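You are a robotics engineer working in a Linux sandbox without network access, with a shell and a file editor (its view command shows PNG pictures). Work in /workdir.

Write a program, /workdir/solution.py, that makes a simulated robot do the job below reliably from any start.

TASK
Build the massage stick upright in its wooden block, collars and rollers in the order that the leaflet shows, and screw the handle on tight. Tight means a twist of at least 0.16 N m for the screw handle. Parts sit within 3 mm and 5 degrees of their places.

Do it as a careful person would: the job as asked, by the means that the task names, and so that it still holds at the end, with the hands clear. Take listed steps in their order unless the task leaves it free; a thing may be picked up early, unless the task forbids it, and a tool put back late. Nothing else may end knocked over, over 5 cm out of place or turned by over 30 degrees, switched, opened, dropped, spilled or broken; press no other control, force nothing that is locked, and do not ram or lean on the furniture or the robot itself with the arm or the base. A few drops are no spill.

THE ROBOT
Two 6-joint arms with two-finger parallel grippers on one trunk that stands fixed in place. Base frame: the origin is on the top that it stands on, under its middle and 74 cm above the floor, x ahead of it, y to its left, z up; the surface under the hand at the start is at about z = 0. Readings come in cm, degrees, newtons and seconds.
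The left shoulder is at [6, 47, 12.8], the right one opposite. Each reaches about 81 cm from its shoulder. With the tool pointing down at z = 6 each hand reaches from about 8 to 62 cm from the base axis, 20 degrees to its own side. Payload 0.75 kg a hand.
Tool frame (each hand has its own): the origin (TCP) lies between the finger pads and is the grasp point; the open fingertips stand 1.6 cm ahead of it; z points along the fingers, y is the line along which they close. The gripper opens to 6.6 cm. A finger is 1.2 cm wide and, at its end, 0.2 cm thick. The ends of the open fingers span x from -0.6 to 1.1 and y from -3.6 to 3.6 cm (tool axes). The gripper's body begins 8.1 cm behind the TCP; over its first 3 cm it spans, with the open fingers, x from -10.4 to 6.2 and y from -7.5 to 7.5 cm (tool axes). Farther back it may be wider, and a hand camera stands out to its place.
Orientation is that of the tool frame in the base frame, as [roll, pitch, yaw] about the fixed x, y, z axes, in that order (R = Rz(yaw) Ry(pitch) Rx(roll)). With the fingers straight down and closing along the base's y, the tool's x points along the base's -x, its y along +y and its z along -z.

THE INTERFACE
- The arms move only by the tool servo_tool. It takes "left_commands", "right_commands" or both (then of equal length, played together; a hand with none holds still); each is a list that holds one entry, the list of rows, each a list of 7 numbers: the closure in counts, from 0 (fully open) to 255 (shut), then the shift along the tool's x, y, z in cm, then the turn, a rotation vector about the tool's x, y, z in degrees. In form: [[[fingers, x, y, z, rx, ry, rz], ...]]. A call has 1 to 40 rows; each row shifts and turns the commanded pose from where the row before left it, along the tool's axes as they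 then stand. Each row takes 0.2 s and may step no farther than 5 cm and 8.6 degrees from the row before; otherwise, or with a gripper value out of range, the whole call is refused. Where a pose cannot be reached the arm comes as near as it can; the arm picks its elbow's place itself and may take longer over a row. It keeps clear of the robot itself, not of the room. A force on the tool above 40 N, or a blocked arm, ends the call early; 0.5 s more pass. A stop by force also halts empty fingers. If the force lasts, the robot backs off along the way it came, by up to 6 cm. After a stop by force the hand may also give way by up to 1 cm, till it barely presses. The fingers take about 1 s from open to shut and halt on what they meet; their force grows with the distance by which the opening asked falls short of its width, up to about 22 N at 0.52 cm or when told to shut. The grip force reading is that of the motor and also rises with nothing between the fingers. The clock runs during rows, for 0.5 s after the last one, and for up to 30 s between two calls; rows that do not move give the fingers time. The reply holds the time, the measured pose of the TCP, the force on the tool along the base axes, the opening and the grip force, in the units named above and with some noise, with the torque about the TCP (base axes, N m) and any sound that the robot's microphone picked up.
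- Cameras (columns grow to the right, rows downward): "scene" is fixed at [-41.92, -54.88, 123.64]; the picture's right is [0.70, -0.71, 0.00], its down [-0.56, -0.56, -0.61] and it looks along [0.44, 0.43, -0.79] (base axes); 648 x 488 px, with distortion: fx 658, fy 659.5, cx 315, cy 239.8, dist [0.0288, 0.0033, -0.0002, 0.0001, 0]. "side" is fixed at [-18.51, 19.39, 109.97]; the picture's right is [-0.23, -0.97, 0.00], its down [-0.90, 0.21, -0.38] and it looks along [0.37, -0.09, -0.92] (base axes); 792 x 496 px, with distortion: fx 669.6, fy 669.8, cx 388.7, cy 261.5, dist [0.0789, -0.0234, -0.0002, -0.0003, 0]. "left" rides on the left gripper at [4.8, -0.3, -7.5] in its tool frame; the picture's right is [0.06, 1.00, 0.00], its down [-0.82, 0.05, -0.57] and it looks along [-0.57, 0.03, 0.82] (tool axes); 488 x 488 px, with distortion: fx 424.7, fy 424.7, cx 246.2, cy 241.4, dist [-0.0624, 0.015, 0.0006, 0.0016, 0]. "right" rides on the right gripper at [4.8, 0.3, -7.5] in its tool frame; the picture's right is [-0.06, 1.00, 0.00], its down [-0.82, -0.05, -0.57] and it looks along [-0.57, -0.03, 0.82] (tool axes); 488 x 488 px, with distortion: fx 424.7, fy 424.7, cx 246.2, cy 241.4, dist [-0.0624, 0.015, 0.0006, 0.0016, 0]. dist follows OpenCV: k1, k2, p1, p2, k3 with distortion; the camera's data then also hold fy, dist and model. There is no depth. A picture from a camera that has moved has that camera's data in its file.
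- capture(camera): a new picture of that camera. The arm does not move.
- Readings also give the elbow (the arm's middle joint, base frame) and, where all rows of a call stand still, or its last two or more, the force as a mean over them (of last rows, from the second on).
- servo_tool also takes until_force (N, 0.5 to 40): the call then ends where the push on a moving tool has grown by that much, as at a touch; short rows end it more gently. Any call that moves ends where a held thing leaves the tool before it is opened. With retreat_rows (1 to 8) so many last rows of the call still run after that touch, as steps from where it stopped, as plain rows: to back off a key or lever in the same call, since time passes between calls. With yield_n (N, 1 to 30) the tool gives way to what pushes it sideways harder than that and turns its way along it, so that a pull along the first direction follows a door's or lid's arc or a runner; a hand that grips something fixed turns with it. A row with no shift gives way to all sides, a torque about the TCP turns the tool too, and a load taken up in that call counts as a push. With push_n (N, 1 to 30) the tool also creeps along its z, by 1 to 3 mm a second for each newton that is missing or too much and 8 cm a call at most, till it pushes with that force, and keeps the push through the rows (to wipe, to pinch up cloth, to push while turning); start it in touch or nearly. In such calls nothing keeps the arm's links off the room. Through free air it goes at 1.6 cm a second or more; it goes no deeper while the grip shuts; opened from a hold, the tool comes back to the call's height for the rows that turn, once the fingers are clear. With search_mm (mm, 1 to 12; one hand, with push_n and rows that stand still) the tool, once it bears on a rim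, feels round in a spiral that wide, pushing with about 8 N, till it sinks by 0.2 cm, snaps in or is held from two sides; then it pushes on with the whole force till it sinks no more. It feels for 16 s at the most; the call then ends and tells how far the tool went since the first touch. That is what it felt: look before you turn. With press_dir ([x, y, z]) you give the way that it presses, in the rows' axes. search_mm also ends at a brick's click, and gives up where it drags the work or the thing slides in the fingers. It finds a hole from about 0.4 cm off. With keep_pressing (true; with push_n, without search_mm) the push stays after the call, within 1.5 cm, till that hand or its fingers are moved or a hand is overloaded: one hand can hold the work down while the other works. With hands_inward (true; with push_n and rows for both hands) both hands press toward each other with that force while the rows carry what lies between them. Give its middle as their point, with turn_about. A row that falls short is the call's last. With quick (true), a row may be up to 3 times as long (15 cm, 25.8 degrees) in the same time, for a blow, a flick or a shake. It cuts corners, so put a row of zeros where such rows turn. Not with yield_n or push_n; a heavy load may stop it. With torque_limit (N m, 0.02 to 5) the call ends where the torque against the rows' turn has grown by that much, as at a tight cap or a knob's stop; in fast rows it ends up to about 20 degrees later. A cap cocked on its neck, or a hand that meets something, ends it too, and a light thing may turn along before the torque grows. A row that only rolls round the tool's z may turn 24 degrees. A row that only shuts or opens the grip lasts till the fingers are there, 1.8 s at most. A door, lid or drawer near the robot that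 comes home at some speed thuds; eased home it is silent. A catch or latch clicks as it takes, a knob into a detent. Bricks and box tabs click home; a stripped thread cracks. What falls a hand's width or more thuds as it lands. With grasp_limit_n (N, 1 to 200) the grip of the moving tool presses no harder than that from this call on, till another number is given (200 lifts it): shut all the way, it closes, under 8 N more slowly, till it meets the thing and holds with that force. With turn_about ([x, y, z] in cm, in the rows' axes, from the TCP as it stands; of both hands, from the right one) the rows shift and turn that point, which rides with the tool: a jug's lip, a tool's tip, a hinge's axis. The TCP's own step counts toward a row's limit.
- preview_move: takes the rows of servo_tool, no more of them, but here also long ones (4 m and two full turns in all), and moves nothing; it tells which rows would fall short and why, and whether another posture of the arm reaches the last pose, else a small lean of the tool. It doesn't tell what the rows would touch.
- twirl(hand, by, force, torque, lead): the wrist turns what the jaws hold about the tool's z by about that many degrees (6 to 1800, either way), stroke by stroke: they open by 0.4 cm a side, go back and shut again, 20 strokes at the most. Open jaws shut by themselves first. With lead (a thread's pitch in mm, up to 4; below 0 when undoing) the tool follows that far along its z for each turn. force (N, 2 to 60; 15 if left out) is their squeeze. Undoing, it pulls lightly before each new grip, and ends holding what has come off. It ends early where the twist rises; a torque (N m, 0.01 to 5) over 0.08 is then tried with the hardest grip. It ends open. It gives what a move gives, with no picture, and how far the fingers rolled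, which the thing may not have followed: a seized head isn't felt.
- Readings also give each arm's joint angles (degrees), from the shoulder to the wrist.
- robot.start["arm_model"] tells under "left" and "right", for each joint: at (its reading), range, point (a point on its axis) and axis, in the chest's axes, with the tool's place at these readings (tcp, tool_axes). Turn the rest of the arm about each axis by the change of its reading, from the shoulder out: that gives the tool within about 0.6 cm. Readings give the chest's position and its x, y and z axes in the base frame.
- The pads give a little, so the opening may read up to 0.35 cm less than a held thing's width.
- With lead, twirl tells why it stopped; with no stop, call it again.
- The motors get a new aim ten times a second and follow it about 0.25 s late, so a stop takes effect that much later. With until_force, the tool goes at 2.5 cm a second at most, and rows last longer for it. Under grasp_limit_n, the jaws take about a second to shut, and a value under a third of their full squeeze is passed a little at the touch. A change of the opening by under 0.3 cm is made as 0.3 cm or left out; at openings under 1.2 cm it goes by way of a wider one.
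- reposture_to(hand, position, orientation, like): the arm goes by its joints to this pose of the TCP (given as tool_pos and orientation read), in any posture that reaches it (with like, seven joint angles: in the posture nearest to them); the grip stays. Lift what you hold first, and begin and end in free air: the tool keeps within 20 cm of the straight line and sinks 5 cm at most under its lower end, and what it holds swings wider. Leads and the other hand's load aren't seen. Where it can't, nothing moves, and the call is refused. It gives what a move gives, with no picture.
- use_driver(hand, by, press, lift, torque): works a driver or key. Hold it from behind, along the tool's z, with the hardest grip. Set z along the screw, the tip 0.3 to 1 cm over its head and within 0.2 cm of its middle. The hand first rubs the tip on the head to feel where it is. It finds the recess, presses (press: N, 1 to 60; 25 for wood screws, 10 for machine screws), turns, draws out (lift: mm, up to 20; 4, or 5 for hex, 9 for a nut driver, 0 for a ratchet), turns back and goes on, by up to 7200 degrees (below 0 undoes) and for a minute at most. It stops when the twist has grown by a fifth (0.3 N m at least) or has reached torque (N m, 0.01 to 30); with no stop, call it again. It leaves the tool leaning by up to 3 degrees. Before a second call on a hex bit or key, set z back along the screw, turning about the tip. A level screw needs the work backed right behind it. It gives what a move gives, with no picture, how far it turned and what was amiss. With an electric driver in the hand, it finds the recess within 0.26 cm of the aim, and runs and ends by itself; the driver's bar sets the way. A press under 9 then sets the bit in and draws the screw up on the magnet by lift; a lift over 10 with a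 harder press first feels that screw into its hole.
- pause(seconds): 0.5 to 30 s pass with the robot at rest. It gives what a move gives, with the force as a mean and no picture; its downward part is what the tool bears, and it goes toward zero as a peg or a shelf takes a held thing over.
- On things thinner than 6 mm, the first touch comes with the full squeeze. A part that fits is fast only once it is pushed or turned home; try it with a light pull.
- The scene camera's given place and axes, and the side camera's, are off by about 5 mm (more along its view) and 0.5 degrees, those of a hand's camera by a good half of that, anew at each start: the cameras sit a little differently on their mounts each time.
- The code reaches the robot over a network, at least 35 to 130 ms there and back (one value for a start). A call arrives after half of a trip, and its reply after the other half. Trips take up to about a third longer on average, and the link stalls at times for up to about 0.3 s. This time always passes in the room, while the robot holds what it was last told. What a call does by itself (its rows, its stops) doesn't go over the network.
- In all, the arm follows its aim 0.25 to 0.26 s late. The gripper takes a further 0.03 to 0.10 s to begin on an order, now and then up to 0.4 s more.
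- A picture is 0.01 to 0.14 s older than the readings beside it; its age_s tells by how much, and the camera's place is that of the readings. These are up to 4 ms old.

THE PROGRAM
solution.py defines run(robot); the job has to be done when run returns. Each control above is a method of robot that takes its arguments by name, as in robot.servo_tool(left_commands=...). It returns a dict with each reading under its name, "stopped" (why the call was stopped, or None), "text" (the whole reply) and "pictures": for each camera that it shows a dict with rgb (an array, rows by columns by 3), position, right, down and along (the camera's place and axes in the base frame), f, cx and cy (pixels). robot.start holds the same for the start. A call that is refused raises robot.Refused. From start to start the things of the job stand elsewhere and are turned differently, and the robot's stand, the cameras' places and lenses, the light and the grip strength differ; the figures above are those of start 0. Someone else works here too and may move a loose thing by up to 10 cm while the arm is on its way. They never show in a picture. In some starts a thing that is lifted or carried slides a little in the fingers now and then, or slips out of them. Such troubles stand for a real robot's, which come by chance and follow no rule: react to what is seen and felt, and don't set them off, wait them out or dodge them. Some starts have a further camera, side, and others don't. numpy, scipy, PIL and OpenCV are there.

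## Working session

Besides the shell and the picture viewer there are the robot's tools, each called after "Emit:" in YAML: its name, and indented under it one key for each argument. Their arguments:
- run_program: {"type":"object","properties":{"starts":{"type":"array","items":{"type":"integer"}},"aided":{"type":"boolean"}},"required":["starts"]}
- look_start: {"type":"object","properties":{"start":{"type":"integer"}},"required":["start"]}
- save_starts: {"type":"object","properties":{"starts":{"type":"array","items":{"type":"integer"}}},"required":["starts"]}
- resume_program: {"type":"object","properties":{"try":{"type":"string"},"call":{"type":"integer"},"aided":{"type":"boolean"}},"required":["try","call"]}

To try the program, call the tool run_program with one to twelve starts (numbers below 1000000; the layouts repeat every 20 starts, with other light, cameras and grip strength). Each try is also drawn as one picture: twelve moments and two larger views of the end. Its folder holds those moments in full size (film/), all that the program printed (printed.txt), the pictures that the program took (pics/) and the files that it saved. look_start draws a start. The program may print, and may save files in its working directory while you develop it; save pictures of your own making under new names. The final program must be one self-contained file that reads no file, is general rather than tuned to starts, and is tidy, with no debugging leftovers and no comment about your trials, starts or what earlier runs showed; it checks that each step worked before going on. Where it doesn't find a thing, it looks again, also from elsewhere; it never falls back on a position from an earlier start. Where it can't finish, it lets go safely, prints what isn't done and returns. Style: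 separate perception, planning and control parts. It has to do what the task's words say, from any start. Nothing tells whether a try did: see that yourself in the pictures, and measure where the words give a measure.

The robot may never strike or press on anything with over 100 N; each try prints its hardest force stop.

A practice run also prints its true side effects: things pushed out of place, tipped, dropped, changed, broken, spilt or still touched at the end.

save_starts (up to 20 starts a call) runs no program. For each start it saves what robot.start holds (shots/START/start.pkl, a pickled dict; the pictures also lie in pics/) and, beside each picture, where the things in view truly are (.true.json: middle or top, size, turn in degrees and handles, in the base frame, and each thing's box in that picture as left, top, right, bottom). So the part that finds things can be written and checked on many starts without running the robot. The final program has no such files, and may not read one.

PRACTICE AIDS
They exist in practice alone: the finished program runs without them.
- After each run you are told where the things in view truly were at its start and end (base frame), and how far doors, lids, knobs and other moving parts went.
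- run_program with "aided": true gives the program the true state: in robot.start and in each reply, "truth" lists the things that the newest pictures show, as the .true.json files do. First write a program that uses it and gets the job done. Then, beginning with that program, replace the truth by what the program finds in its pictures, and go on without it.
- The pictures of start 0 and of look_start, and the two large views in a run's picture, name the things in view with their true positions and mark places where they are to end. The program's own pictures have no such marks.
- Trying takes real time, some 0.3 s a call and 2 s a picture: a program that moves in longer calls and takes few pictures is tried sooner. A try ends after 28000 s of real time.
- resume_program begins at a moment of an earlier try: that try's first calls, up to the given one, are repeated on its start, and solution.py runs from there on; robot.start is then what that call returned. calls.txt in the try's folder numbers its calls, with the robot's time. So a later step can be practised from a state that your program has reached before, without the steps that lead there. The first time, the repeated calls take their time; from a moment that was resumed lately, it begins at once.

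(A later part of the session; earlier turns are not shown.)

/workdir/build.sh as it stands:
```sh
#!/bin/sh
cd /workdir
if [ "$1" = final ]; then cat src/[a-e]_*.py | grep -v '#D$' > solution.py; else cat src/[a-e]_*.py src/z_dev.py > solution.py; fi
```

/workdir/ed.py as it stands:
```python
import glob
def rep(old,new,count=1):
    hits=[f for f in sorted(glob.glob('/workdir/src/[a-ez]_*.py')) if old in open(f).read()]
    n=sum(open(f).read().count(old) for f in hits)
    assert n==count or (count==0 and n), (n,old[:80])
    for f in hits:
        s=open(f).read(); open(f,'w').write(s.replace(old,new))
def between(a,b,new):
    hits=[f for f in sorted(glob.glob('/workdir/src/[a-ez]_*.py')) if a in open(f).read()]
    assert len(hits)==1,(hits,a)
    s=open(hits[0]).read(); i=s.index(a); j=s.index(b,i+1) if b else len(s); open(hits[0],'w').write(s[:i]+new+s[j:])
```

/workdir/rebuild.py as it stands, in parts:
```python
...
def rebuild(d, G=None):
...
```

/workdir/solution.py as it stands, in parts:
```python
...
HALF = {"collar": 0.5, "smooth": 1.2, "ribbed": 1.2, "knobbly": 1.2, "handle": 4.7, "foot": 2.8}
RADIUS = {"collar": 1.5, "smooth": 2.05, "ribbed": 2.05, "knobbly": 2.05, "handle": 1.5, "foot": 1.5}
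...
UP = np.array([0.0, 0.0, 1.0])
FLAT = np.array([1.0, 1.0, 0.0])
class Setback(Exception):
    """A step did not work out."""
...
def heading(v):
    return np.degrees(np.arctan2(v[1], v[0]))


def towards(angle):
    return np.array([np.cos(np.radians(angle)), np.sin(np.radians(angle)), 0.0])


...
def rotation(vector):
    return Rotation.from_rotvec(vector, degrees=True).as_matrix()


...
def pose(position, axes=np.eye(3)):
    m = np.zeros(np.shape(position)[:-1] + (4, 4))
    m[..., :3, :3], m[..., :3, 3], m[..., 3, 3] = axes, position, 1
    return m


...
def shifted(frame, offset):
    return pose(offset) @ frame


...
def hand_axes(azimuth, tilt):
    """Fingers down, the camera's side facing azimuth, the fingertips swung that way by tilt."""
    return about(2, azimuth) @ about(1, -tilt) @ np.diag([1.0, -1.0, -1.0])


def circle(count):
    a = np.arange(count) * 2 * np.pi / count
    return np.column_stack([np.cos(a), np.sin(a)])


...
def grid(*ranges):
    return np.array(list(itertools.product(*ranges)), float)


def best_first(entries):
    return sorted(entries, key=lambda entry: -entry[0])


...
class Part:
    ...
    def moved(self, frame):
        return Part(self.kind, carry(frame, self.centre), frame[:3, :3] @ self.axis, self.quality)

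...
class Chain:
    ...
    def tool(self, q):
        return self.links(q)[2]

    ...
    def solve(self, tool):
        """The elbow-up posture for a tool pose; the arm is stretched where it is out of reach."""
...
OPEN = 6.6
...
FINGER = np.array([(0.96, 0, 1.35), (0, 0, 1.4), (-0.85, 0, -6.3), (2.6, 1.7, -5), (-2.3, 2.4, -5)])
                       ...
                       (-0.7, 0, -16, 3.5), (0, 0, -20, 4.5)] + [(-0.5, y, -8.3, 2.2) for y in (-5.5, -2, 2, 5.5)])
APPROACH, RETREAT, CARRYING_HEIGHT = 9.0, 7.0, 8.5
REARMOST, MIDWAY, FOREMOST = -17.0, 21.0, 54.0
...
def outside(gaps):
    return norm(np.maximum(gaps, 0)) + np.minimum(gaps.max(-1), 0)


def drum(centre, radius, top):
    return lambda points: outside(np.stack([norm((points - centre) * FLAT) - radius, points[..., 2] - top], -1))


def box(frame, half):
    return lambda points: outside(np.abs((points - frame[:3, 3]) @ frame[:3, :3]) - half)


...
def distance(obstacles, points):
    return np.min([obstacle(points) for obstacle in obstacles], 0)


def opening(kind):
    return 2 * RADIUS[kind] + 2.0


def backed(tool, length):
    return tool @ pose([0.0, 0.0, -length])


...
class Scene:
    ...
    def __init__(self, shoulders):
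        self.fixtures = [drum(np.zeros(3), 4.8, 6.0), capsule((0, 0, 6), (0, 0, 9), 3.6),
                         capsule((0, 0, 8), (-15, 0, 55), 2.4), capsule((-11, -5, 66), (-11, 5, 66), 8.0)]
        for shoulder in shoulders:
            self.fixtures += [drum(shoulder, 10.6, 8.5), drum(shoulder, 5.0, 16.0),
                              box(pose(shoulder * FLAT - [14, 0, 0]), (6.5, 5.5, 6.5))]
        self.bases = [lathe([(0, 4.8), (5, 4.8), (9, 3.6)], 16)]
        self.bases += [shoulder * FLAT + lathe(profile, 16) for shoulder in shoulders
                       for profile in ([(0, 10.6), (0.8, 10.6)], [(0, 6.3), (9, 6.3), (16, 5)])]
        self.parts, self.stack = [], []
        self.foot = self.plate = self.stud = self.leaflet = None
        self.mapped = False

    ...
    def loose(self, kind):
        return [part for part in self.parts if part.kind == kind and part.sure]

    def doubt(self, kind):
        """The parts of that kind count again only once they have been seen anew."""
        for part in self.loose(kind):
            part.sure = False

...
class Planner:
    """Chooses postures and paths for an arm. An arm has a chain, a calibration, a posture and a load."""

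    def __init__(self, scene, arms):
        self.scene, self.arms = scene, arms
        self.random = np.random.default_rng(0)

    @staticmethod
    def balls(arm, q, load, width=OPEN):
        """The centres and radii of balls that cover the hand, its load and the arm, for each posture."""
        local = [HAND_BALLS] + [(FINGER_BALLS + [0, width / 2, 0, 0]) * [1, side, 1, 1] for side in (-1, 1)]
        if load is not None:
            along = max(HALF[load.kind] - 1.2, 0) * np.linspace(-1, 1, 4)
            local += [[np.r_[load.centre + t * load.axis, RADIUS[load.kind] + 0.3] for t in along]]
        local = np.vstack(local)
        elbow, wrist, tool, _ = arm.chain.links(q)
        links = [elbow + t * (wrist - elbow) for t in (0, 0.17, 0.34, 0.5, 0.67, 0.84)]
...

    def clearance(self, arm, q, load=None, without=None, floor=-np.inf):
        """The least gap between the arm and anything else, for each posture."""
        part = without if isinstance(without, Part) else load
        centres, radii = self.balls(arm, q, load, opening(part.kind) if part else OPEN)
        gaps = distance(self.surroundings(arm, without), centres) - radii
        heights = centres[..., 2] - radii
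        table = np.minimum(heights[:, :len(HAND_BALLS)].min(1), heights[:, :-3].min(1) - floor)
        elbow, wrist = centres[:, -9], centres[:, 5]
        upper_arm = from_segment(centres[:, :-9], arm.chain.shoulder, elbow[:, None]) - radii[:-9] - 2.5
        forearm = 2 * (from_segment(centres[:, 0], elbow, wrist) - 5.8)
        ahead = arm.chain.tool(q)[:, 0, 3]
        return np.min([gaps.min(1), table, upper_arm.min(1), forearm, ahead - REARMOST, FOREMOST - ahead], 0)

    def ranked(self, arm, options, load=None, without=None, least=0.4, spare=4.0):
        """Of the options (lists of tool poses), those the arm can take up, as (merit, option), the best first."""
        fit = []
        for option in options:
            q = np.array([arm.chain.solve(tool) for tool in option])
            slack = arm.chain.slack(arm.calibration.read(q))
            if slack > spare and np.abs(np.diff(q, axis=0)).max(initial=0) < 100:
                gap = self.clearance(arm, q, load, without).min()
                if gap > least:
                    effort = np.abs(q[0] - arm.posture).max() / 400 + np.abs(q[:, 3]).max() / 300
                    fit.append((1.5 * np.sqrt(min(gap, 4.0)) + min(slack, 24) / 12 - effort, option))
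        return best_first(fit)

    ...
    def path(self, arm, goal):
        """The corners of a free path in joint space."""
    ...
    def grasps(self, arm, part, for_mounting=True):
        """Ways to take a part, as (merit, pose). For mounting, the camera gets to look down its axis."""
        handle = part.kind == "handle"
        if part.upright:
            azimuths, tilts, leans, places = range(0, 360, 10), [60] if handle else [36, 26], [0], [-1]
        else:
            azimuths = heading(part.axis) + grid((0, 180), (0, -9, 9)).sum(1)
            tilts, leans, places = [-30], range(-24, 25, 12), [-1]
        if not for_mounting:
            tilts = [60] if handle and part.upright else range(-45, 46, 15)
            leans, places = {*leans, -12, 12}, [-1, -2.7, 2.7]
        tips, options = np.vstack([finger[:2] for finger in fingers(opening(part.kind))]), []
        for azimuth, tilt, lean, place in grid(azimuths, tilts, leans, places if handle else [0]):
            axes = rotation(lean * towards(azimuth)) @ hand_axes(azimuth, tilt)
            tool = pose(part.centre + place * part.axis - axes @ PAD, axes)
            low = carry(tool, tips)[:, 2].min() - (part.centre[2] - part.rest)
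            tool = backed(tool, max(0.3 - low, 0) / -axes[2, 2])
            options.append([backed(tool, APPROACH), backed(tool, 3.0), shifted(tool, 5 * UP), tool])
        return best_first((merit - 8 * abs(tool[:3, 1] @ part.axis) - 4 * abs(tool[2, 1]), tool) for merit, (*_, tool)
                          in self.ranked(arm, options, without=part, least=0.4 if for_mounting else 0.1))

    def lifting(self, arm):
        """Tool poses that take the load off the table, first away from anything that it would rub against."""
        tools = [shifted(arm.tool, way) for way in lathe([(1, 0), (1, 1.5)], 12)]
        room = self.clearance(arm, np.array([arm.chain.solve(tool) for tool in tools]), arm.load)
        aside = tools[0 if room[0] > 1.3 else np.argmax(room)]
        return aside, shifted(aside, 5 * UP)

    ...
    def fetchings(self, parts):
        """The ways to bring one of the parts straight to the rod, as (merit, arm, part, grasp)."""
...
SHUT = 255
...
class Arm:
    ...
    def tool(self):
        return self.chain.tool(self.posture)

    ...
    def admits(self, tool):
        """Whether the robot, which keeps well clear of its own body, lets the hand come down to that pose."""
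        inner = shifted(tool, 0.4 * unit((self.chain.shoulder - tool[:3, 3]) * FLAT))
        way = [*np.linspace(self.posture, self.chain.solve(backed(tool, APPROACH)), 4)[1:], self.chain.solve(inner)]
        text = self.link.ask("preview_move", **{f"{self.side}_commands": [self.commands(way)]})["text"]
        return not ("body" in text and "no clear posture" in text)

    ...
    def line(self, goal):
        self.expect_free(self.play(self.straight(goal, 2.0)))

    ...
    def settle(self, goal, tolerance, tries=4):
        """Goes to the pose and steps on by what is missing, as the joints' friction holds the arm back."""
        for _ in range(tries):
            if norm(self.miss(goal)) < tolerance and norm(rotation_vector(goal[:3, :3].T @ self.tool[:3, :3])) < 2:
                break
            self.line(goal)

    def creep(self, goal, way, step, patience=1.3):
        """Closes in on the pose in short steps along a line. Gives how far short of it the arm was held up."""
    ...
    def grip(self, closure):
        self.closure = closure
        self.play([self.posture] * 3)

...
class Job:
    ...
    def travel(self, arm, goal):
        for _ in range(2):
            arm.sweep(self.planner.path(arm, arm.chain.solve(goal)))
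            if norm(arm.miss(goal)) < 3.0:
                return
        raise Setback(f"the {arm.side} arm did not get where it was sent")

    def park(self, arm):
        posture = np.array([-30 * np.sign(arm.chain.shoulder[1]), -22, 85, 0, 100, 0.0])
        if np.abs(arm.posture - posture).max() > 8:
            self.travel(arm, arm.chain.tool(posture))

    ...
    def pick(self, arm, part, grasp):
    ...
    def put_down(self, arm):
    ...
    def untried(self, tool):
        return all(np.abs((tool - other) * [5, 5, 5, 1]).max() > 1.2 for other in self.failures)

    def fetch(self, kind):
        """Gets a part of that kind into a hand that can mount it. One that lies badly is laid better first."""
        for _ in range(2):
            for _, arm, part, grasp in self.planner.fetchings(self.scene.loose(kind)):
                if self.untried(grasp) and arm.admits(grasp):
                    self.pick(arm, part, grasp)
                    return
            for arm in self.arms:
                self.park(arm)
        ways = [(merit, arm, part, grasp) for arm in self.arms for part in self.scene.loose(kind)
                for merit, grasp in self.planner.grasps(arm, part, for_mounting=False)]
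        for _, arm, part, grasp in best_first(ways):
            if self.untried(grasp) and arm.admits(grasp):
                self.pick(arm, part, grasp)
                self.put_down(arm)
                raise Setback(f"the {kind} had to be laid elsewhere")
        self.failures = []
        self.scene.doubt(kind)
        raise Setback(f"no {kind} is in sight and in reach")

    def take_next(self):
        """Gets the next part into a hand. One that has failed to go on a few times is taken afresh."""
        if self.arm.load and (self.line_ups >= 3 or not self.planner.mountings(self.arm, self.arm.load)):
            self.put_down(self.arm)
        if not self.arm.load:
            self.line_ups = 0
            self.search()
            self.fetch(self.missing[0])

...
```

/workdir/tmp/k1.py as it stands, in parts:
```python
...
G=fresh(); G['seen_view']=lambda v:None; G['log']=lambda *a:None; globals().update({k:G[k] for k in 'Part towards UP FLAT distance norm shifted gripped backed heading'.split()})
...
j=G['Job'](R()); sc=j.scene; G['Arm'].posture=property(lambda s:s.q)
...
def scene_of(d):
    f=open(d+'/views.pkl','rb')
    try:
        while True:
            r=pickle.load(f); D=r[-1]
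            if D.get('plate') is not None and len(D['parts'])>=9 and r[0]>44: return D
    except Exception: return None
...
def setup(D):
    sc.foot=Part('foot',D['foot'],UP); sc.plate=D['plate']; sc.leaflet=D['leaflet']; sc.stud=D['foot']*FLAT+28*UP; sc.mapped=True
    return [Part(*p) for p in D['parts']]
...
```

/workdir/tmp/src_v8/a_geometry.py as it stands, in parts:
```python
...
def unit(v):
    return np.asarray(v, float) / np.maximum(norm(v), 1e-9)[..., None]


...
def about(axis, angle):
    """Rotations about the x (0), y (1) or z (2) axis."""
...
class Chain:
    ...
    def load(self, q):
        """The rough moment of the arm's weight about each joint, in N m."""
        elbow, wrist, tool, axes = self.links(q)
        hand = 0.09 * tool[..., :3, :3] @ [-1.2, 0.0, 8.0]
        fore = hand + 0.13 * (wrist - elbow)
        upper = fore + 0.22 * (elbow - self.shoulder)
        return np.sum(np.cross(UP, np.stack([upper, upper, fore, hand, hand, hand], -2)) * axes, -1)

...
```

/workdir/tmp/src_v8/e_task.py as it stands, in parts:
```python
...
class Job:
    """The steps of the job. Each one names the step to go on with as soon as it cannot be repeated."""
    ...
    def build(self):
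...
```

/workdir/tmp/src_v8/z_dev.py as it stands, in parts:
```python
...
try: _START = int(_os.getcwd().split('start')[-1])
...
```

```bash
cd /workdir && md5sum solution.py && cat pv.py && awk '$1>=340' runs/038_start105/calls.txt | tr '\n' ';' | cut -c1-3000
```

```text
7be1b52a7f0ec242deda2148fa9d162d  solution.py
import sys,glob
from lib import *
d=sys.argv[2]; caps=[int(l.split()[0]) for l in open(f'runs/{d}/calls.txt') if 'capture' in l]
files=sorted(glob.glob(f'runs/{d}/pics/*.png'), key=lambda f:int(f.split('/')[-1].split('_')[0]))
files=files[len(files)-len(caps):]
a,b=int(sys.argv[3]),int(sys.argv[4]); ims=[]
for c,f in zip(caps,files):
    if a<=c<=b:
        im=cv2.imread(f); im=(255*(im/255.)**.8).astype(np.uint8); cv2.putText(im,f'{c} '+f.split('/')[-1],(5,20),0,.7,(0,255,255),2); ims.append(im)
n=int(sys.argv[1]); o=tile(ims,n)
if n>3: o=cv2.resize(o,None,fx=3/n,fy=3/n,interpolation=cv2.INTER_AREA)
cv2.imwrite(sys.argv[5] if len(sys.argv)>5 else 'tmp/a.png',o)
340 457.0 s servo_tool;341 458.0 s servo_tool;342 459.0 s servo_tool;343 460.6 s servo_tool;344 461.9 s servo_tool;345 466.9 s servo_tool;346 467.0 s capture;347 467.8 s preview_move;348 471.0 s servo_tool;349 471.1 s capture;350 472.7 s servo_tool;351 473.5 s servo_tool;352 474.3 s servo_tool;353 474.4 s capture;354 475.8 s servo_tool;355 477.0 s servo_tool;356 478.1 s servo_tool;357 479.3 s servo_tool;358 480.5 s servo_tool;359 481.7 s servo_tool;360 482.5 s servo_tool;361 484.1 s servo_tool;362 484.9 s servo_tool;363 486.2 s servo_tool;364 486.4 s capture;365 492.1 s servo_tool;366 492.9 s servo_tool;367 493.0 s capture;368 494.5 s servo_tool;369 495.3 s servo_tool;370 496.3 s servo_tool;371 497.3 s servo_tool;372 497.4 s capture;373 498.5 s servo_tool;374 499.3 s servo_tool;375 500.1 s servo_tool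;376 501.1 s servo_tool;377 502.1 s servo_tool;378 503.1 s servo_tool;379 504.1 s servo_tool;380 505.1 s servo_tool;381 506.9 s servo_tool;382 508.2 s servo_tool;383 511.2 s servo_tool;384 511.3 s capture;385 511.6 s preview_move;386 518.4 s servo_tool;387 518.5 s capture;388 520.4 s servo_tool;389 520.5 s capture;390 522.4 s servo_tool;391 523.6 s servo_tool;392 524.8 s servo_tool;393 526.0 s servo_tool;394 527.0 s servo_tool;395 528.5 s servo_tool;396 529.4 s servo_tool;397 530.5 s servo_tool;398 530.6 s capture;399 532.4 s servo_tool;400 533.2 s servo_tool;401 535.2 s servo_tool;402 538.1 s servo_tool;403 538.3 s capture;404 540.4 s servo_tool;405 540.5 s capture;406 544.0 s servo_tool;407 548.8 s servo_tool;408 552.3 s servo_tool;409 552.4 s capture;410 556.1 s servo_tool;411 559.9 s servo_tool;412 559.9 s capture;413 563.8 s servo_tool;414 567.2 s servo_tool;415 567.3 s capture;416 570.9 s servo_tool;417 574.3 s servo_tool;418 574.4 s capture;419 578.1 s servo_tool;420 581.9 s servo_tool;421 582.0 s capture;422 585.6 s servo_tool;423 589.2 s servo_tool;424 589.3 s capture;425 592.9 s servo_tool;426 596.4 s servo_tool;427 596.5 s capture;428 600.1 s servo_tool;429 603.6 s servo_tool;430 603.7 s capture;431 607.5 s servo_tool;432 611.0 s servo_tool;433 611.1 s capture;434 614.9 s servo_tool;435 618.5 s servo_tool;436 618.6 s capture;437 622.3 s servo_tool;438 626.0 s servo_tool;439 626.0 s capture;440 629.7 s servo_tool;441 633.2 s servo_tool;442 633.3 s capture;443 637.0 s servo_tool;444 640.5 s servo_tool;445 640.6 s capture;446 644.3 s servo_tool;447 647.8 s servo_tool;448 647.9 s capture;449 651.5 s servo_tool;
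```

```bash
cd /workdir && python3 pv.py 3 038_start105 386 410
```

```text
(no output)
```

View /workdir/tmp/a.png

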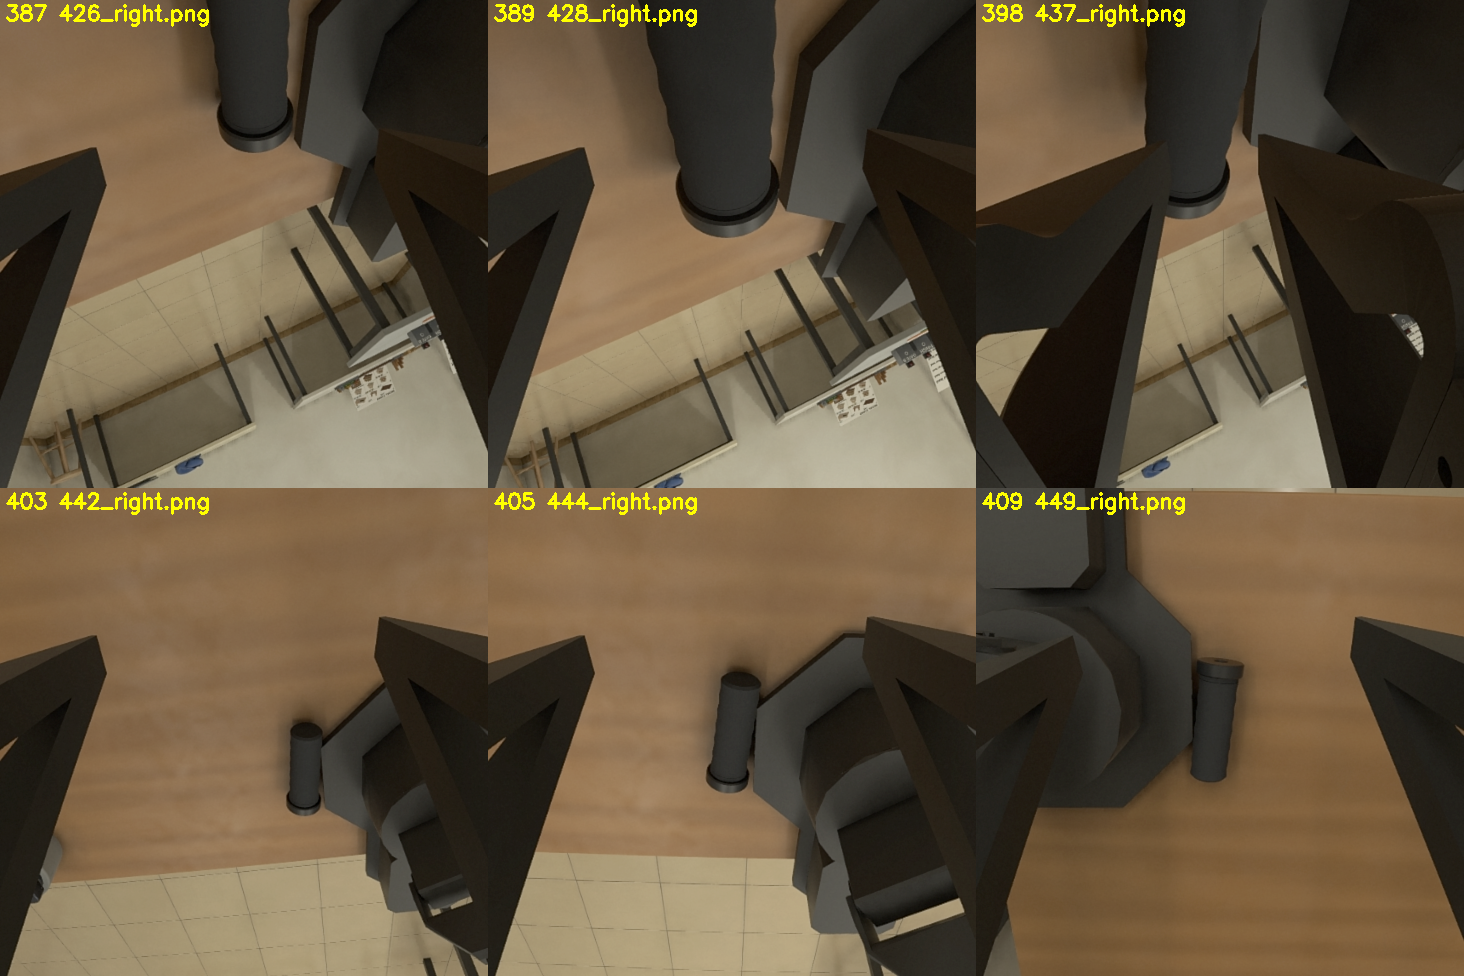

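```bash
cd /workdir && python3 - <<'E'
from ed import *
rep('''def box(frame, half):''','''def octagon(centre, half, top):
    return lambda points: outside(np.stack([((points - centre)[..., :2] @ circle(8).T).max(-1) - half,
                                            points[..., 2] - top], -1))


def box(frame, half):''')
rep('drum(shoulder, 10.6, 8.5)','octagon(shoulder, 10.2, 8.5)')
rep('APPROACH, RETREAT, CARRYING_HEIGHT = 9.0, 7.0, 8.5','APPROACH, RETREAT, CARRYING_HEIGHT, SHOVE = 9.0, 7.0, 8.5, 6.0')
rep('''    def clearance(self, arm, q, load=None, without=None, floor=-np.inf):''','''    def clearance(self, arm, q, load=None, without=None, floor=-np.inf, shut=False):''')
rep('''self.balls(arm, q, load, opening(part.kind) if part else OPEN)''','''self.balls(arm, q, load, 0.0 if shut else opening(part.kind) if part else OPEN)''')
rep('''without=None, least=0.4, spare=4.0):''','''without=None, least=0.4, spare=4.0, shut=False):''')
rep('''self.clearance(arm, q, load, without).min()''','''self.clearance(arm, q, load, without, shut=shut).min()''')
rep('''[-30], range(-24, 25, 12), [-1]''','''[-30], [-12, 0, 12], [-1]''')
rep('''    def lifting(self, arm):''','''    def shoves(self, arm, part):
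        """Ways to push a part out of a tight spot with shut fingers, as (merit, first pose, direction)."""
        found, obstacles = [], self.scene.obstacles(part)
        half = (RADIUS if part.upright else HALF)[part.kind]
        for azimuth in range(0, 360, 20) if part.upright else heading(part.axis) + np.array([0, 180]):
            way = towards(azimuth)
            track = part.centre + np.linspace(half - 1, half + SHOVE, 6)[:, None] * way
            room = distance(obstacles, track * FLAT + 0.5 * UP)
            if room.min() < RADIUS[part.kind] - 0.7 or abs(track[-1, 0] - MIDWAY) > 26:
                continue
            tip = part.centre - (half + 1.8) * way - min(part.rest - 0.35, 0.7) * UP
            hands = [rotation(lean * way) @ hand_axes(azimuth + turn, tilt * np.cos(np.radians(turn)))
                     for turn, tilt, lean in grid((0, 180), (0, 15, 30), range(-30, 31, 15))]
            tools = [pose(tip - axes @ FINGER[:2].mean(0), axes) for axes in hands]
            options = [[backed(tool, APPROACH), tool] + [shifted(tool, t * way) for t in (3, 6, 8)] for tool in tools]
            found += [(merit + 0.5 * min(room[-1], 6) - 0.05 * abs(track[-1, 0] - MIDWAY), option[1], way)
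                      for merit, option in self.ranked(arm, options, without=part, shut=True)]
        return best_first(found)

    def lifting(self, arm):''')
rep('''    @staticmethod
    def release(arm):''','''    def shove(self, arm, part, tool, way):
        self.arm = arm
        self.failures.append(tool)
        self.travel(arm, backed(tool, APPROACH))
        arm.grip(SHUT)
        arm.settle(backed(tool, 5.0), 0.4)
        if arm.creep(tool, tool[:3, 2], 0.7, 2.0) < 0.6:
            arm.creep(shifted(tool, (SHOVE + 1.3) * way), way, 0.7, 2.0)
            self.scene.parts = [other for other in self.scene.parts if other is not part]
            self.scene.parts.append(part.moved(pose(SHOVE * way)))
        arm.line(shifted(backed(arm.tool, APPROACH), -way))
        arm.grip(0)

    @staticmethod
    def release(arm):''')
between('''    def fetch(self, kind):''','''    def take_next(self):''','''    def first_open(self, ways):
        """Of the ways to get at a part, as (merit, arm, part, pose, ...), the best that is still worth a try."""
        return next((way[1:] for way in best_first(ways) if self.untried(way[3]) and way[1].admits(way[3])), None)

    def fetch(self, kind):
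        """Gets a part of that kind into a hand that can mount it. One that lies badly is moved first."""
        planner, parts = self.planner, self.scene.loose(kind)
        for _ in range(2):
            if way := self.first_open(planner.fetchings(parts)):
                self.pick(*way)
                return
            for arm in self.arms:
                self.park(arm)
        pairs = list(itertools.product(self.arms, parts))
        if way := self.first_open((merit, *pair, grasp) for pair in pairs
                                  for merit, grasp in planner.grasps(*pair, for_mounting=False)):
            self.pick(*way)
            self.put_down(self.arm)
            raise Setback(f"the {kind} had to be laid elsewhere")
        if way := self.first_open((merit, *pair, *how) for pair in pairs for merit, *how in planner.shoves(*pair)):
            self.shove(*way)
            raise Setback(f"the {kind} had to be pushed clear")
        self.failures = []
        self.scene.doubt(kind)
        raise Setback(f"no {kind} is in sight and in reach")

''')
E
./build.sh; diff runs/031_start65/solution.py runs/032_start66/solution.py | tail -40
```

```text
>         j.survey()
>         while j.missing:
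>             k = len(j.scene.stack); attempt(j, j.take_next)
>             if drop(j): continue
>             try:
>                 if j.missing == ['handle']: attempt(j, lambda: (j.take_next(), j.line_up())); log('HANDLE lined up'); break
>                 j.step = j.thread
>                 while len(j.scene.stack) == k: attempt(j, lambda: j.step())
>             except Setback:
>                 log('GAVE UP', j.order[k]); del j.order[k]; j.withdraw()
>     def lay(j):
>         a = j.arm; t = next(j.planner.set_downs(a, a.load)); p = t[:3, 3] * FLAT + 3.6 * UP
>         t = j.planner.ranked(a, [[pose(p + 5 * UP, hand_axes(z, -46)), pose(p, hand_axes(z, -46))] for z in range(0, 360, 20)], a.load)[0][1]
>         j.travel(a, t[0]); a.settle(t[1], .4); kind = a.load.kind; j.release(a); a.picture(); log('LAID', kind, truth_of(kind))
>     def rings(j):
>         j.survey(); j.order = ['knobbly', 'smooth', 'ribbed', 'collar', 'smooth', 'knobbly', 'ribbed', 'collar', 'handle']
>         for k in range(4):
>             for how in name:
>                 attempt(j, j.take_next); (drop if how == 'd' else lay)(j)
>             j.step = j.thread
>             while len(j.scene.stack) == k: attempt(j, lambda: j.step())
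>     def handle(j):
>         j.survey(); j.order = ['handle'] + j.order[:-1]
>         for tilt in (10, -15, -43):
>             attempt(j, j.take_next); attempt(j, j.line_up); j.free_hands(); j.put_down(j.arm)
>             p = j.scene.loose('handle')[0]; ax = hand_axes(heading(p.axis), tilt); g = pose(p.centre - p.axis - ax @ PAD, ax)
>             for a in [a for a in j.arms if j.planner.ranked(a, [[backed(g, 9), g]], without=p)][:1]:
>                 j.pick(a, p, g); log('SWUNG', a.load); a.load = TURNING_GRIP.moved(np.eye(4))
>                 attempt(j, lambda: (j.take_next(), j.line_up())); j.free_hands(); j.put_down(j.arm)
>             attempt(j, j.take_next); drop(j)
>         attempt(j, j.take_next)
>     Job.build = {'h': handle, 'm': mess}.get(name, rings)
> try: _START = int(_os.getcwd().split('start')[-1])
> except ValueError: _START = int(_os.environ.get('START', -1))
> if _START >= 1000: _scenario({1: 'h', 2: 'm', 3: 'l'}[_START // 1000])
> _run = run
> def run(robot):
>     t = _time.time(); c = _time.process_time()
>     try: _run(_Rec(robot))
>     finally: _flush(); log('END real', _time.time() - t, 'cpu', _time.process_time() - c)
```

```bash
cd /workdir && timeout 570 python3 tmp/k1.py
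```

```text
runs/037_start96 ribbed [17.97 44.18  1.2 ] 12.3 (3, 5.6, 'left', array([1.5, 0. , 1. ]), 38)
runs/037_start95 ribbed [ 5.35 34.05  1.2 ] 13.0 (10, 6.1, 'left', array([-0. , -1.5,  1. ]), 40)
runs/037_start95 ribbed [  0.14 -34.67   1.2 ] 13.7 (18, 6.4, 'right', array([-0.75,  1.3 ,  1.  ]), 40)
runs/037_start85 handle [ 10.4  -33.4    1.65] 14.3 NO FETCH, other grasps 51
runs/037_start82 smooth [ 12.13 -36.     1.2 ] 12.6 (7, 5.6, 'right', array([0.75, 1.3 , 1.  ]), 41)
runs/037_start80 handle [ 13.54 -36.02   1.65] 13.3 NO FETCH, other grasps 66
runs/033_start79 collar [-3.53 35.91  0.5 ] 14.6 (18, 6.7, 'left', array([-0.,  0.,  1.]), 40)
runs/033_start78 collar [ 0.34 34.62  0.5 ] 13.6 (23, 6.2, 'left', array([-1.3 , -0.75,  1.  ]), 41)
runs/023_start47 smooth [  2.56 -32.83   1.2 ] 14.6 (12, 6.3, 'right', array([-0.,  0.,  1.]), 41)
runs/022_start43 ribbed [ 9.58 32.8   1.2 ] 14.6 (24, 6.7, 'left', array([ 0., -0.,  1.]), 40)
[0, 1, 2, 3, 4, 5, 6, 7, 8, 9, 10, 11, 12, 13, 14, 15, 16, 17, 18, 19]
```

```bash
cd /workdir && python3 - <<'E'
from ed import *
rep('leans, places = {*leans, -12, 12}, [-1, -2.7, 2.7]','leans, places = [-12, 0, 12], [-1, -2.7, 2.7]')
E
cat > tmp/k5.py <<'E'
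import sys; sys.path.insert(0,'/workdir/tmp')
from k1 import *
setup(scene_of('runs/037_start85')); sc.stack=['collar','knobbly','smooth','ribbed','ribbed','smooth','knobbly','collar']
def verdict(p,depth=0):
    park(); sc.parts=[p]
    if j.planner.fetchings([p]): return 'F'
    if any(j.planner.grasps(a,p,False) for a in j.arms): return 'R'
    W=G['best_first']([(m,a,t,w) for a in j.arms for m,t,w in j.planner.shoves(a,p)])
    if not W: return '--'
    m,a,t,w=W[0]
    try: j.planner.path(a,a.chain.solve(backed(t,9)))
    except G['NoWay']: return 'noway'
    return f'S{len(W)}>'+(verdict(p.moved(G['pose'](6*w)),depth+1) if depth<2 else '..')
if __name__=='__main__':
  for kind,R in (('handle',1.7),('smooth',2.05)):
    for err in (-.3,0,.3):
        print(kind,err,'arm base',[(az,verdict(Part(kind,np.array([6,-47,R])+(10.2+R+err)*towards(az),towards(az+90)))) for az in (-45,0,45,90,135)],flush=True)
        print(kind,err,'trunk',[(az,verdict(Part(kind,np.array([0,0,R])+(4.8+R+err)*towards(az),towards(az+90)))) for az in (-120,-90,-60,-30,0,80,110)],flush=True)
        print(kind,err,'plate',[(az,verdict(Part(kind,sc.foot.centre*FLAT+R*UP+(6+R+err)*towards(az),towards(az+90)))) for az in (0,90,180,270)],flush=True)
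  for kind in ('collar','smooth'):
    R=G['RADIUS'][kind]; h=G['HALF'][kind]
    print(kind,'flat trunk',[(az,verdict(Part(kind,np.array([0,0,h])+(4.8+R)*towards(az),UP))) for az in (-120,-90,-60,-30,0,80,110)],flush=True)
    print(kind,'flat plate',[(az,verdict(Part(kind,sc.foot.centre*FLAT+h*UP+(6+R)*towards(az),UP))) for az in (0,90,180,270)],flush=True)
    print(kind,'on plate',[(az,verdict(Part(kind,sc.foot.centre*FLAT+(h+1.2)*UP+(3.3+R)*towards(az),UP))) for az in range(0,360,45)],flush=True)
E
timeout 570 python3 tmp/k5.py; grep -n "resume\|RESUME" tmp/src_v5/z_dev.py tmp/src_v6/z_dev.py runs/031_start65/solution.py runs/030_start65/solution.py | head; tail -30 runs/031_start65/solution.py
```

```text
handle -0.3 arm base [(-45, 'S10>R'), (0, 'S10>R'), (45, 'S10>R'), (90, 'S10>R'), (135, '--')]
handle -0.3 trunk [(-120, 'S3>F'), (-90, 'S6>F'), (-60, 'S4>F'), (-30, 'S1>R'), (0, 'S4>R'), (80, '--'), (110, '--')]
handle -0.3 plate [(0, 'R'), (90, 'R'), (180, 'R'), (270, 'R')]
handle 0 arm base [(-45, 'S10>R'), (0, 'S10>R'), (45, 'S10>R'), (90, 'S10>R'), (135, '--')]
handle 0 trunk [(-120, 'S3>F'), (-90, 'S6>F'), (-60, 'S4>F'), (-30, 'S1>R'), (0, 'S4>R'), (80, '--'), (110, '--')]
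handle 0 plate [(0, 'R'), (90, 'R'), (180, 'R'), (270, 'R')]
handle 0.3 arm base [(-45, 'S16>R'), (0, 'S16>R'), (45, 'S16>R'), (90, 'S16>R'), (135, '--')]
handle 0.3 trunk [(-120, 'S3>F'), (-90, 'S6>F'), (-60, 'S4>F'), (-30, 'S1>R'), (0, '--'), (80, '--'), (110, '--')]
handle 0.3 plate [(0, 'R'), (90, 'R'), (180, 'R'), (270, 'R')]
smooth -0.3 arm base [(-45, 'S10>S11>F'), (0, 'S10>S11>F'), (45, 'S10>S11>F'), (90, 'S12>S12>F'), (135, '--')]
smooth -0.3 trunk [(-120, 'S2>F'), (-90, 'S5>F'), (-60, 'S7>F'), (-30, 'S1>F'), (0, '--'), (80, '--'), (110, 'S3>R')]
smooth -0.3 plate [(0, 'F'), (90, 'F'), (180, 'F'), (270, 'F')]
smooth 0 arm base [(-45, 'S20>R'), (0, 'S20>R'), (45, 'S20>R'), (90, 'S20>R'), (135, 'S1>R')]
smooth 0 trunk [(-120, 'S3>F'), (-90, 'S6>F'), (-60, 'S9>F'), (-30, 'S1>F'), (0, '--'), (80, '--'), (110, 'S4>R')]
smooth 0 plate [(0, 'F'), (90, 'F'), (180, 'F'), (270, 'F')]
smooth 0.3 arm base [(-45, 'S22>F'), (0, 'S22>F'), (45, 'S22>F'), (90, 'S22>F'), (135, 'S2>F')]
smooth 0.3 trunk [(-120, 'S3>F'), (-90, 'S6>F'), (-60, 'S9>F'), (-30, 'S1>F'), (0, '--'), (80, '--'), (110, 'S4>R')]
smooth 0.3 plate [(0, 'F'), (90, 'F'), (180, 'F'), (270, 'F')]
collar flat trunk [(-120, 'F'), (-90, 'F'), (-60, 'F'), (-30, 'F'), (0, 'F'), (80, 'F'), (110, 'F')]
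collar flat plate [(0, 'F'), (90, 'F'), (180, 'R'), (270, 'F')]
collar on plate [(0, 'F'), (45, 'F'), (90, 'F'), (135, 'F'), (180, 'F'), (225, 'R'), (270, 'F'), (315, 'F')]
smooth flat trunk [(-120, 'F'), (-90, 'F'), (-60, 'F'), (-30, 'F'), (0, 'R'), (80, 'F'), (110, 'F')]
smooth flat plate [(0, 'F'), (90, 'F'), (180, 'R'), (270, 'F')]
smooth on plate [(0, 'F'), (45, 'F'), (90, 'F'), (135, 'F'), (180, 'F'), (225, 'R'), (270, 'F'), (315, 'F')]
def run(robot):
    print(robot.start["text"][:1200])
    r = robot.capture(camera="right")
    print([t for t in r.get("truth", []) if "handle" in t["name"]])
    robot.capture(camera="scene")
```

Emit:
save_starts:
  starts: [105]

```text
shots/105: start.pkl, pics/000_scene.true.json, pics/000_right.true.json, pics/000_left.true.json, pics/000_side.true.json
```

```bash
cd /workdir && python3 - <<'E'
from ed import *
between('''    def shoves(self, arm, part):''','''    def lifting(self, arm):''','''    def shoves(self, arm, part):
        """Ways to push a part on its side lengthwise out of a tight spot, as (merit, first pose, direction)."""
        found, half = [], HALF[part.kind]
        for way in () if part.upright else (unit(part.axis * FLAT), -unit(part.axis * FLAT)):
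            track = part.centre * FLAT + 0.5 * UP + np.linspace(half - 1, half + SHOVE, 6)[:, None] * way
            room, outward = distance(self.scene.obstacles(part), track), abs(track[-1, 0] - MIDWAY)
            if room.min() < RADIUS[part.kind] - 0.7 or outward > 26:
                continue
            tip = part.centre - (half + 1.8) * way - 0.7 * UP
            hands = [rotation(lean * way) @ hand_axes(heading(way), tilt) @ about(2, turn)
                     for lean, tilt, turn in grid(range(-30, 31, 15), (0, 15, 30), (0, 180))]
            tools = [pose(tip - axes @ FINGER[:2].mean(0), axes) for axes in hands]
            options = [[backed(tool, APPROACH)] + [shifted(tool, t * way) for t in np.linspace(0, SHOVE + 2, 4)]
                       for tool in tools]
            found += [(merit + 0.5 * min(room[-1], 6) - 0.05 * outward, option[1], way)
                      for merit, option in self.ranked(arm, options, without=part, shut=True)]
        return found

''')
rep('''_run = run
''','''def _resumed(robot):
    D = _pickle.load(open(f'/workdir/tmp/resume{_START}.pkl', 'rb')); robot.start.setdefault('arm_model', D['model']); build = Job.build
    def go(j):
        for a, (e, t, w) in zip(j.arms, D['arms']): a.calibration.errors, a.calibration.tip_rays, a.wood = e, t, w
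        sc = j.scene; sc.foot = Part('foot', D['foot'], UP); sc.plate, sc.leaflet, sc.stud, sc.mapped = D['plate'], D['leaflet'], D['stud'], True
        j.order = ['collar', 'knobbly', 'smooth', 'ribbed', 'ribbed', 'smooth', 'knobbly', 'collar', 'handle']; sc.stack = j.order[:D['done']]; j.step = j.mount; j.arm = j.arms[1]
        build(j)
    Job.build = go
_run = run
''')
rep('''    t = _time.time(); c = _time.process_time()
''','''    t = _time.time(); c = _time.process_time()
    if robot.start.get('time_s', 0) > 1: _resumed(robot)
''')
E
./build.sh; sleep 5; ls shots/105; python3 - <<'E'
from rebuild import *
G,j,rest=rebuild('038_start105'); sc=j.scene
st=pickle.load(open('shots/105/start.pkl','rb'))
pickle.dump(dict(model=st['arm_model'],arms=[(a.calibration.errors,a.calibration.tip_rays,a.wood) for a in j.arms],foot=sc.foot.centre,plate=sc.plate,leaflet=sc.leaflet,stud=sc.stud,done=8),open('tmp/resume105.pkl','wb'))
print(sc.foot.centre,len(sc.parts))
E
```

```text
pics
start.pkl
[13.57  9.91  7.4 ] 9
```

```bash
cd /workdir && timeout 500 python3 tmp/k5.py | head -18
```

```text
handle -0.3 arm base [(-45, 'S10>R'), (0, 'S10>R'), (45, 'S10>R'), (90, 'S10>R'), (135, '--')]
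handle -0.3 trunk [(-120, 'S3>F'), (-90, 'S6>F'), (-60, 'S4>F'), (-30, 'S1>R'), (0, 'S4>R'), (80, '--'), (110, '--')]
handle -0.3 plate [(0, 'R'), (90, 'R'), (180, 'R'), (270, 'R')]
handle 0 arm base [(-45, 'S10>R'), (0, 'S10>R'), (45, 'S10>R'), (90, 'S10>R'), (135, '--')]
handle 0 trunk [(-120, 'S3>F'), (-90, 'S6>F'), (-60, 'S4>F'), (-30, 'S1>R'), (0, 'S4>R'), (80, '--'), (110, '--')]
handle 0 plate [(0, 'R'), (90, 'R'), (180, 'R'), (270, 'R')]
handle 0.3 arm base [(-45, 'S16>R'), (0, 'S16>R'), (45, 'S16>R'), (90, 'S16>R'), (135, '--')]
handle 0.3 trunk [(-120, 'S3>F'), (-90, 'S6>F'), (-60, 'S4>F'), (-30, 'S1>R'), (0, '--'), (80, '--'), (110, '--')]
handle 0.3 plate [(0, 'R'), (90, 'R'), (180, 'R'), (270, 'R')]
smooth -0.3 arm base [(-45, 'S10>S11>F'), (0, 'S10>S11>F'), (45, 'S10>S11>F'), (90, 'S12>S12>F'), (135, '--')]
smooth -0.3 trunk [(-120, 'S2>F'), (-90, 'S5>F'), (-60, 'S7>F'), (-30, 'S1>F'), (0, '--'), (80, '--'), (110, 'S3>R')]
smooth -0.3 plate [(0, 'F'), (90, 'F'), (180, 'F'), (270, 'F')]
smooth 0 arm base [(-45, 'S20>R'), (0, 'S20>R'), (45, 'S20>R'), (90, 'S20>R'), (135, 'S1>R')]
smooth 0 trunk [(-120, 'S3>F'), (-90, 'S6>F'), (-60, 'S9>F'), (-30, 'S1>F'), (0, '--'), (80, '--'), (110, 'S4>R')]
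smooth 0 plate [(0, 'F'), (90, 'F'), (180, 'F'), (270, 'F')]
smooth 0.3 arm base [(-45, 'S22>F'), (0, 'S22>F'), (45, 'S22>F'), (90, 'S22>F'), (135, 'S2>F')]
smooth 0.3 trunk [(-120, 'S3>F'), (-90, 'S6>F'), (-60, 'S9>F'), (-30, 'S1>F'), (0, '--'), (80, '--'), (110, 'S4>R')]
smooth 0.3 plate [(0, 'F'), (90, 'F'), (180, 'F'), (270, 'F')]Traceback (most recent call last):
  File "/workdir/tmp/k5.py", line 22, in <module>
    print(kind,'flat trunk',[(az,verdict(Part(kind,np.array([0,0,h])+(4.8+R)*towards(az),UP))) for az in (-120,-90,-60,-30,0,80,110)],flush=True)
    ~~~~~^^^^^^^^^^^^^^^^^^^^^^^^^^^^^^^^^^^^^^^^^^^^^^^^^^^^^^^^^^^^^^^^^^^^^^^^^^^^^^^^^^^^^^^^^^^^^^^^^^^^^^^^^^^^^^^^^^^^^^^^^^^^^^^^^^^^^^^^
BrokenPipeError: [Errno 32] Broken pipe
Exception ignored on flushing sys.stdout:
BrokenPipeError: [Errno 32] Broken pipe
```

Emit:
resume_program:
  try: "038_start105"
  call: 402
  aided: true

```text
start 105: the program ran to its end; ended at 1097 s after 385 calls; force stops 0; side effects: none; picture: runs/040_start105/film.png
truly, at the start (base frame, cm): end collar middle [20.2, -13.0, 0.5], turned -9.0 degrees; knobbly roller middle [22.7, 21.2, 1.2], turned -91.0 degrees; smooth roller middle [9.9, -12.3, 1.2], turned 179.0 degrees; ribbed roller middle [1.0, 24.2, 1.2], turned -125.0 degrees; ribbed roller middle [18.1, -1.8, 1.2], turned 77.0 degrees; smooth roller middle [26.1, 8.0, 1.2], turned -19.0 degrees; knobbly roller middle [10.3, -25.9, 1.2], turned 109.0 degrees; end collar middle [23.7, 39.9, 0.5], turned -117.0 degrees; screw handle middle [11.2, -33.3, 1.7], turned 2.0 degrees; leaflet middle [46.7, 25.0, 13.3], turned -97.0 degrees
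truly, at the end (base frame, cm): end collar middle [13.5, 10.0, 26.1], turned -117.0 degrees; knobbly roller middle [13.4, 10.0, 12.4], turned -108.0 degrees; smooth roller middle [13.5, 10.0, 22.0], turned 66.0 degrees; ribbed roller middle [13.4, 10.0, 17.2], turned -74.0 degrees; ribbed roller middle [13.4, 10.0, 19.6], turned 38.0 degrees; smooth roller middle [13.5, 10.0, 14.8], turned -20.0 degrees; knobbly roller middle [13.5, 10.0, 24.4], turned -62.0 degrees; end collar middle [13.5, 10.0, 10.7], turned 80.0 degrees; screw handle middle [13.4, 10.0, 31.5], turned 69.0 degrees; leaflet middle [46.7, 25.0, 13.3], turned -97.0 degrees; handled rod middle [13.4, 10.0, 14.6], turned -102.0 degrees; wooden block middle [13.5, 10.0, 2.3], turned -90.0 degrees
[4]   AGAIN handle[  7.65 -35.01   1.65][ 0.99 -0.13  0.  ]q0.69
Trying again: the handle had to be pushed clear.
[34]   AGAIN handle[ 13.57 -35.65   1.65][ 0.99 -0.12 -0.  ]q0.96
Trying again: the handle had to be laid elsewhere.
[61]   AGAIN handle[26.   -3.    1.65][ 0.87 -0.5   0.  ]q1.00
[102]    GAP 0.88 [13.56 10.01 27.3 ] [([13.4, 9.9, 32.2], 82.0, 0)]
[377] TURNED 2181.74 True
[383] GAP 0.18 [([13.4, 10.0, 31.5], 69.0, 0)] [([13.4, 10.0, 14.6], -102.0, 0)]
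Built: collar, knobbly, smooth, ribbed, ribbed, smooth, knobbly, collar, handle. The handle is tight, at 0.36 N m.
[385] END real 1653.98 cpu 14.00
```

```bash
cd /workdir && awk -F'[][]' '$2<=64' runs/040_start105/log.txt | cut -c1-170
```

```text
[3]     travel right [ 45.72 -45.33  25.88] [   2.   19.   63.    0.   98. -131.] miss [ 0.14  0.41 -0.8 ]
[4]   search [ 33.82 -31.38   1.  ] 209 ['collar?', 'handle?']
[4]   AGAIN handle[  7.65 -35.01   1.65][ 0.99 -0.13  0.  ]q0.69
[5]     travel right [ 21.97 -34.86  20.8 ] [  37.  -19.  111.    0.   88. -146.] miss [-0.46 -0.36 -0.13]
[7]     travel left [24.28 36.45 35.69] [-30. -22.  85.   0. 100.  -0.] miss [-0.2  -0.05  0.51]
[8]     travel right [ 24.27 -36.43  35.69] [ 30. -22.  85.  -0. 100.   0.] miss [0.55 0.15 0.78]
[9]     admits [  0.76 -33.4    2.14] [ 0.    0.5  -0.87] right hand would fall short: row 4 (row 4: the arm would meet the robot's body; off 0.7 cm and 0.0 degrees; no c
[10]     admits [  0.42 -33.45   1.99] [ 0.22  0.5  -0.84] every row is in reach
[11]     travel right [ -1.37 -28.85   9.52] [112.  10. 113.   0.  89. -65.] miss [-0.57 -0.37 -0.54]
[13]       settle [ 0.07 -0.13 -0.15] [-0.05  0.13  0.32 -0.   -0.26 -0.16]
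[14]       creep [ 0.09 -0.03  0.04] 4.51 lag 0 [-0.1  1.4  2.2]
[15]       creep [-0.03 -0.05  0.02] 3.75 lag 0 [0.3 0.5 2.5]
[16]       creep [-0.02 -0.07  0.04] 2.97 lag 0 [0.1 0.9 1. ]
[17]       creep [-0.04 -0.03  0.01] 2.38 lag 0.10 [0.2 0.6 0.8]
[18]       creep [-0.04 -0.01 -0.01] 1.68 lag 0.11 [0.  1.8 1.5]
[19]       creep [ 0.06 -0.03  0.03] 0.95 lag 0.07 [-0.5  0.   1.6]
[20]       creep [-0.01  0.1  -0.06] 0.17 lag 0.00 [0.3 0.9 1.1]
[21]       creep [0.01 0.   0.  ] -0.01 lag 0.03 [-1.   0.7  0.8]
[22]       creep [-0.   -0.01  0.1 ] 6.60 lag 0 [-1.4  2.9 -0.8]
[23]       creep [0.02 0.15 0.11] 5.94 lag 0.04 [-1.2  3.  -0.1]
[24]       creep [0.   0.02 0.05] 5.25 lag 0.05 [-1.9  2.4 -1.9]
[25]       creep [0.   0.03 0.08] 4.64 lag 0.13 [-0.7  1.9 -0.7]
[26]       creep [0.   0.03 0.04] 3.95 lag 0.15 [-0.9  1.7 -1.3]
[27]       creep [-0.01 -0.1  -0.03] 3.23 lag 0.12 [-1.8  2.5 -0.8]
[28]       creep [ 0.    0.02 -0.02] 2.51 lag 0.10 [-0.9  1.1  0.3]
[29]       creep [-0.02 -0.13 -0.05] 1.87 lag 0.17 [-1.5  0.4  0.6]
[30]       creep [-0.01 -0.07 -0.05] 1.13 lag 0.13 [-1.1  2.3 -1.5]
[31]       creep [0.   0.03 0.04] 0.50 lag 0.20 [-1.1  2.9 -1.6]
[32]       creep [0.   0.01 0.04] -0.05 lag 0.19 [-1.3  3.3 -0.6]
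[34] SETBACK the handle had to be pushed clear
[34]   AGAIN handle[ 13.57 -35.65   1.65][ 0.99 -0.12 -0.  ]q0.96
[35]     travel right [ 20.39 -36.71  24.54] [  56.  -32.  113.  -18.   90. -119.] miss [0.35 0.16 0.45]
[37]     travel right [ 24.27 -36.43  35.69] [ 30. -22.  85.  -0. 100.   0.] miss [-0.16 -0.07 -0.39]
[38]     admits [ 16.98 -36.42   2.02] [ 0.5   0.   -0.87] every row is in reach
[39]     travel right [ 21.4  -37.26   9.81] [ 17.   2. 121.  14.  84.  23.] miss [-0.32 -0.28 -0.43]
[40]     pick handle[ 13.59 -35.77   1.65][ 0.98 -0.19 -0.  ]q1.00 [-0.18  0.05 -0.  ]
[41]       settle [-0.13  0.07 -0.01] [ 0.64 -0.2   0.13 -0.19 -0.11  0.11]
[42]     pick handle[ 13.67 -35.8    1.65][ 0.98 -0.19 -0.  ]q0.96 [ 0.08 -0.03  0.  ]
[43]       creep [ 0.03  0.   -0.02] 2.25 lag 0 [0.3 0.7 1.8]
[44]       creep [ 0.01 -0.05 -0.01] 1.59 lag 0.03 [ 0.1 -0.1  1.5]
[45]       creep [ 0.02  0.02 -0.01] 0.90 lag 0.05 [ 0.5 -0.4  2.2]
[46]       creep [ 0.01  0.02 -0.  ] 0.21 lag 0.06 [0.2 0.  1.8]
[47]       creep [-0.01  0.04  0.01] 0.00 lag 0.10 [0.9 0.3 0.9]
[48]     grip 2.86
[48]     lifting -0.20 1.30 [0.  1.5 1. ]
[51]     travel right [28.83 -4.63  8.14] [50. 42. 67. 30. 78. 72.] miss [-0.76  0.22 -0.25]
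[52]       settle [-0.28 -0.18 -0.63] [ 0.06  0.3   0.87  0.25 -0.5  -0.67]
[53]       settle [ 0.13 -0.03  0.04] [ 0.02 -0.06 -0.15 -0.47 -0.04  0.56]
[54]       creep [ 0.15 -0.07  0.  ] 1.93 lag 0 [ 0.3 -1.5  0.3]
[55]       creep [ 0.04 -0.14  0.  ] 1.50 lag 0.07 [0.6 0.7 1. ]
[56]       creep [0.1  0.01 0.  ] 0.90 lag 0 [0.4 0.  0.8]
[57]       creep [0.08 0.02 0.  ] 0.40 lag 0 [ 1.  -1.   0.8]
[58]       creep [ 0.19 -0.14  0.  ] -0.10 lag 0 [-0.1  0.9  0.6]
[61] SETBACK the handle had to be laid elsewhere
[61]   AGAIN handle[26.   -3.    1.65][ 0.87 -0.5   0.  ]q1.00
[62]     travel right [ 13.67 -10.29  20.8 ] [78. 14. 79. -0. 87. 45.] miss [-0.07 -0.08 -0.42]
[64]     admits [24.86 -2.41  2.32] [-0.5   0.   -0.87] every row is in reach
```

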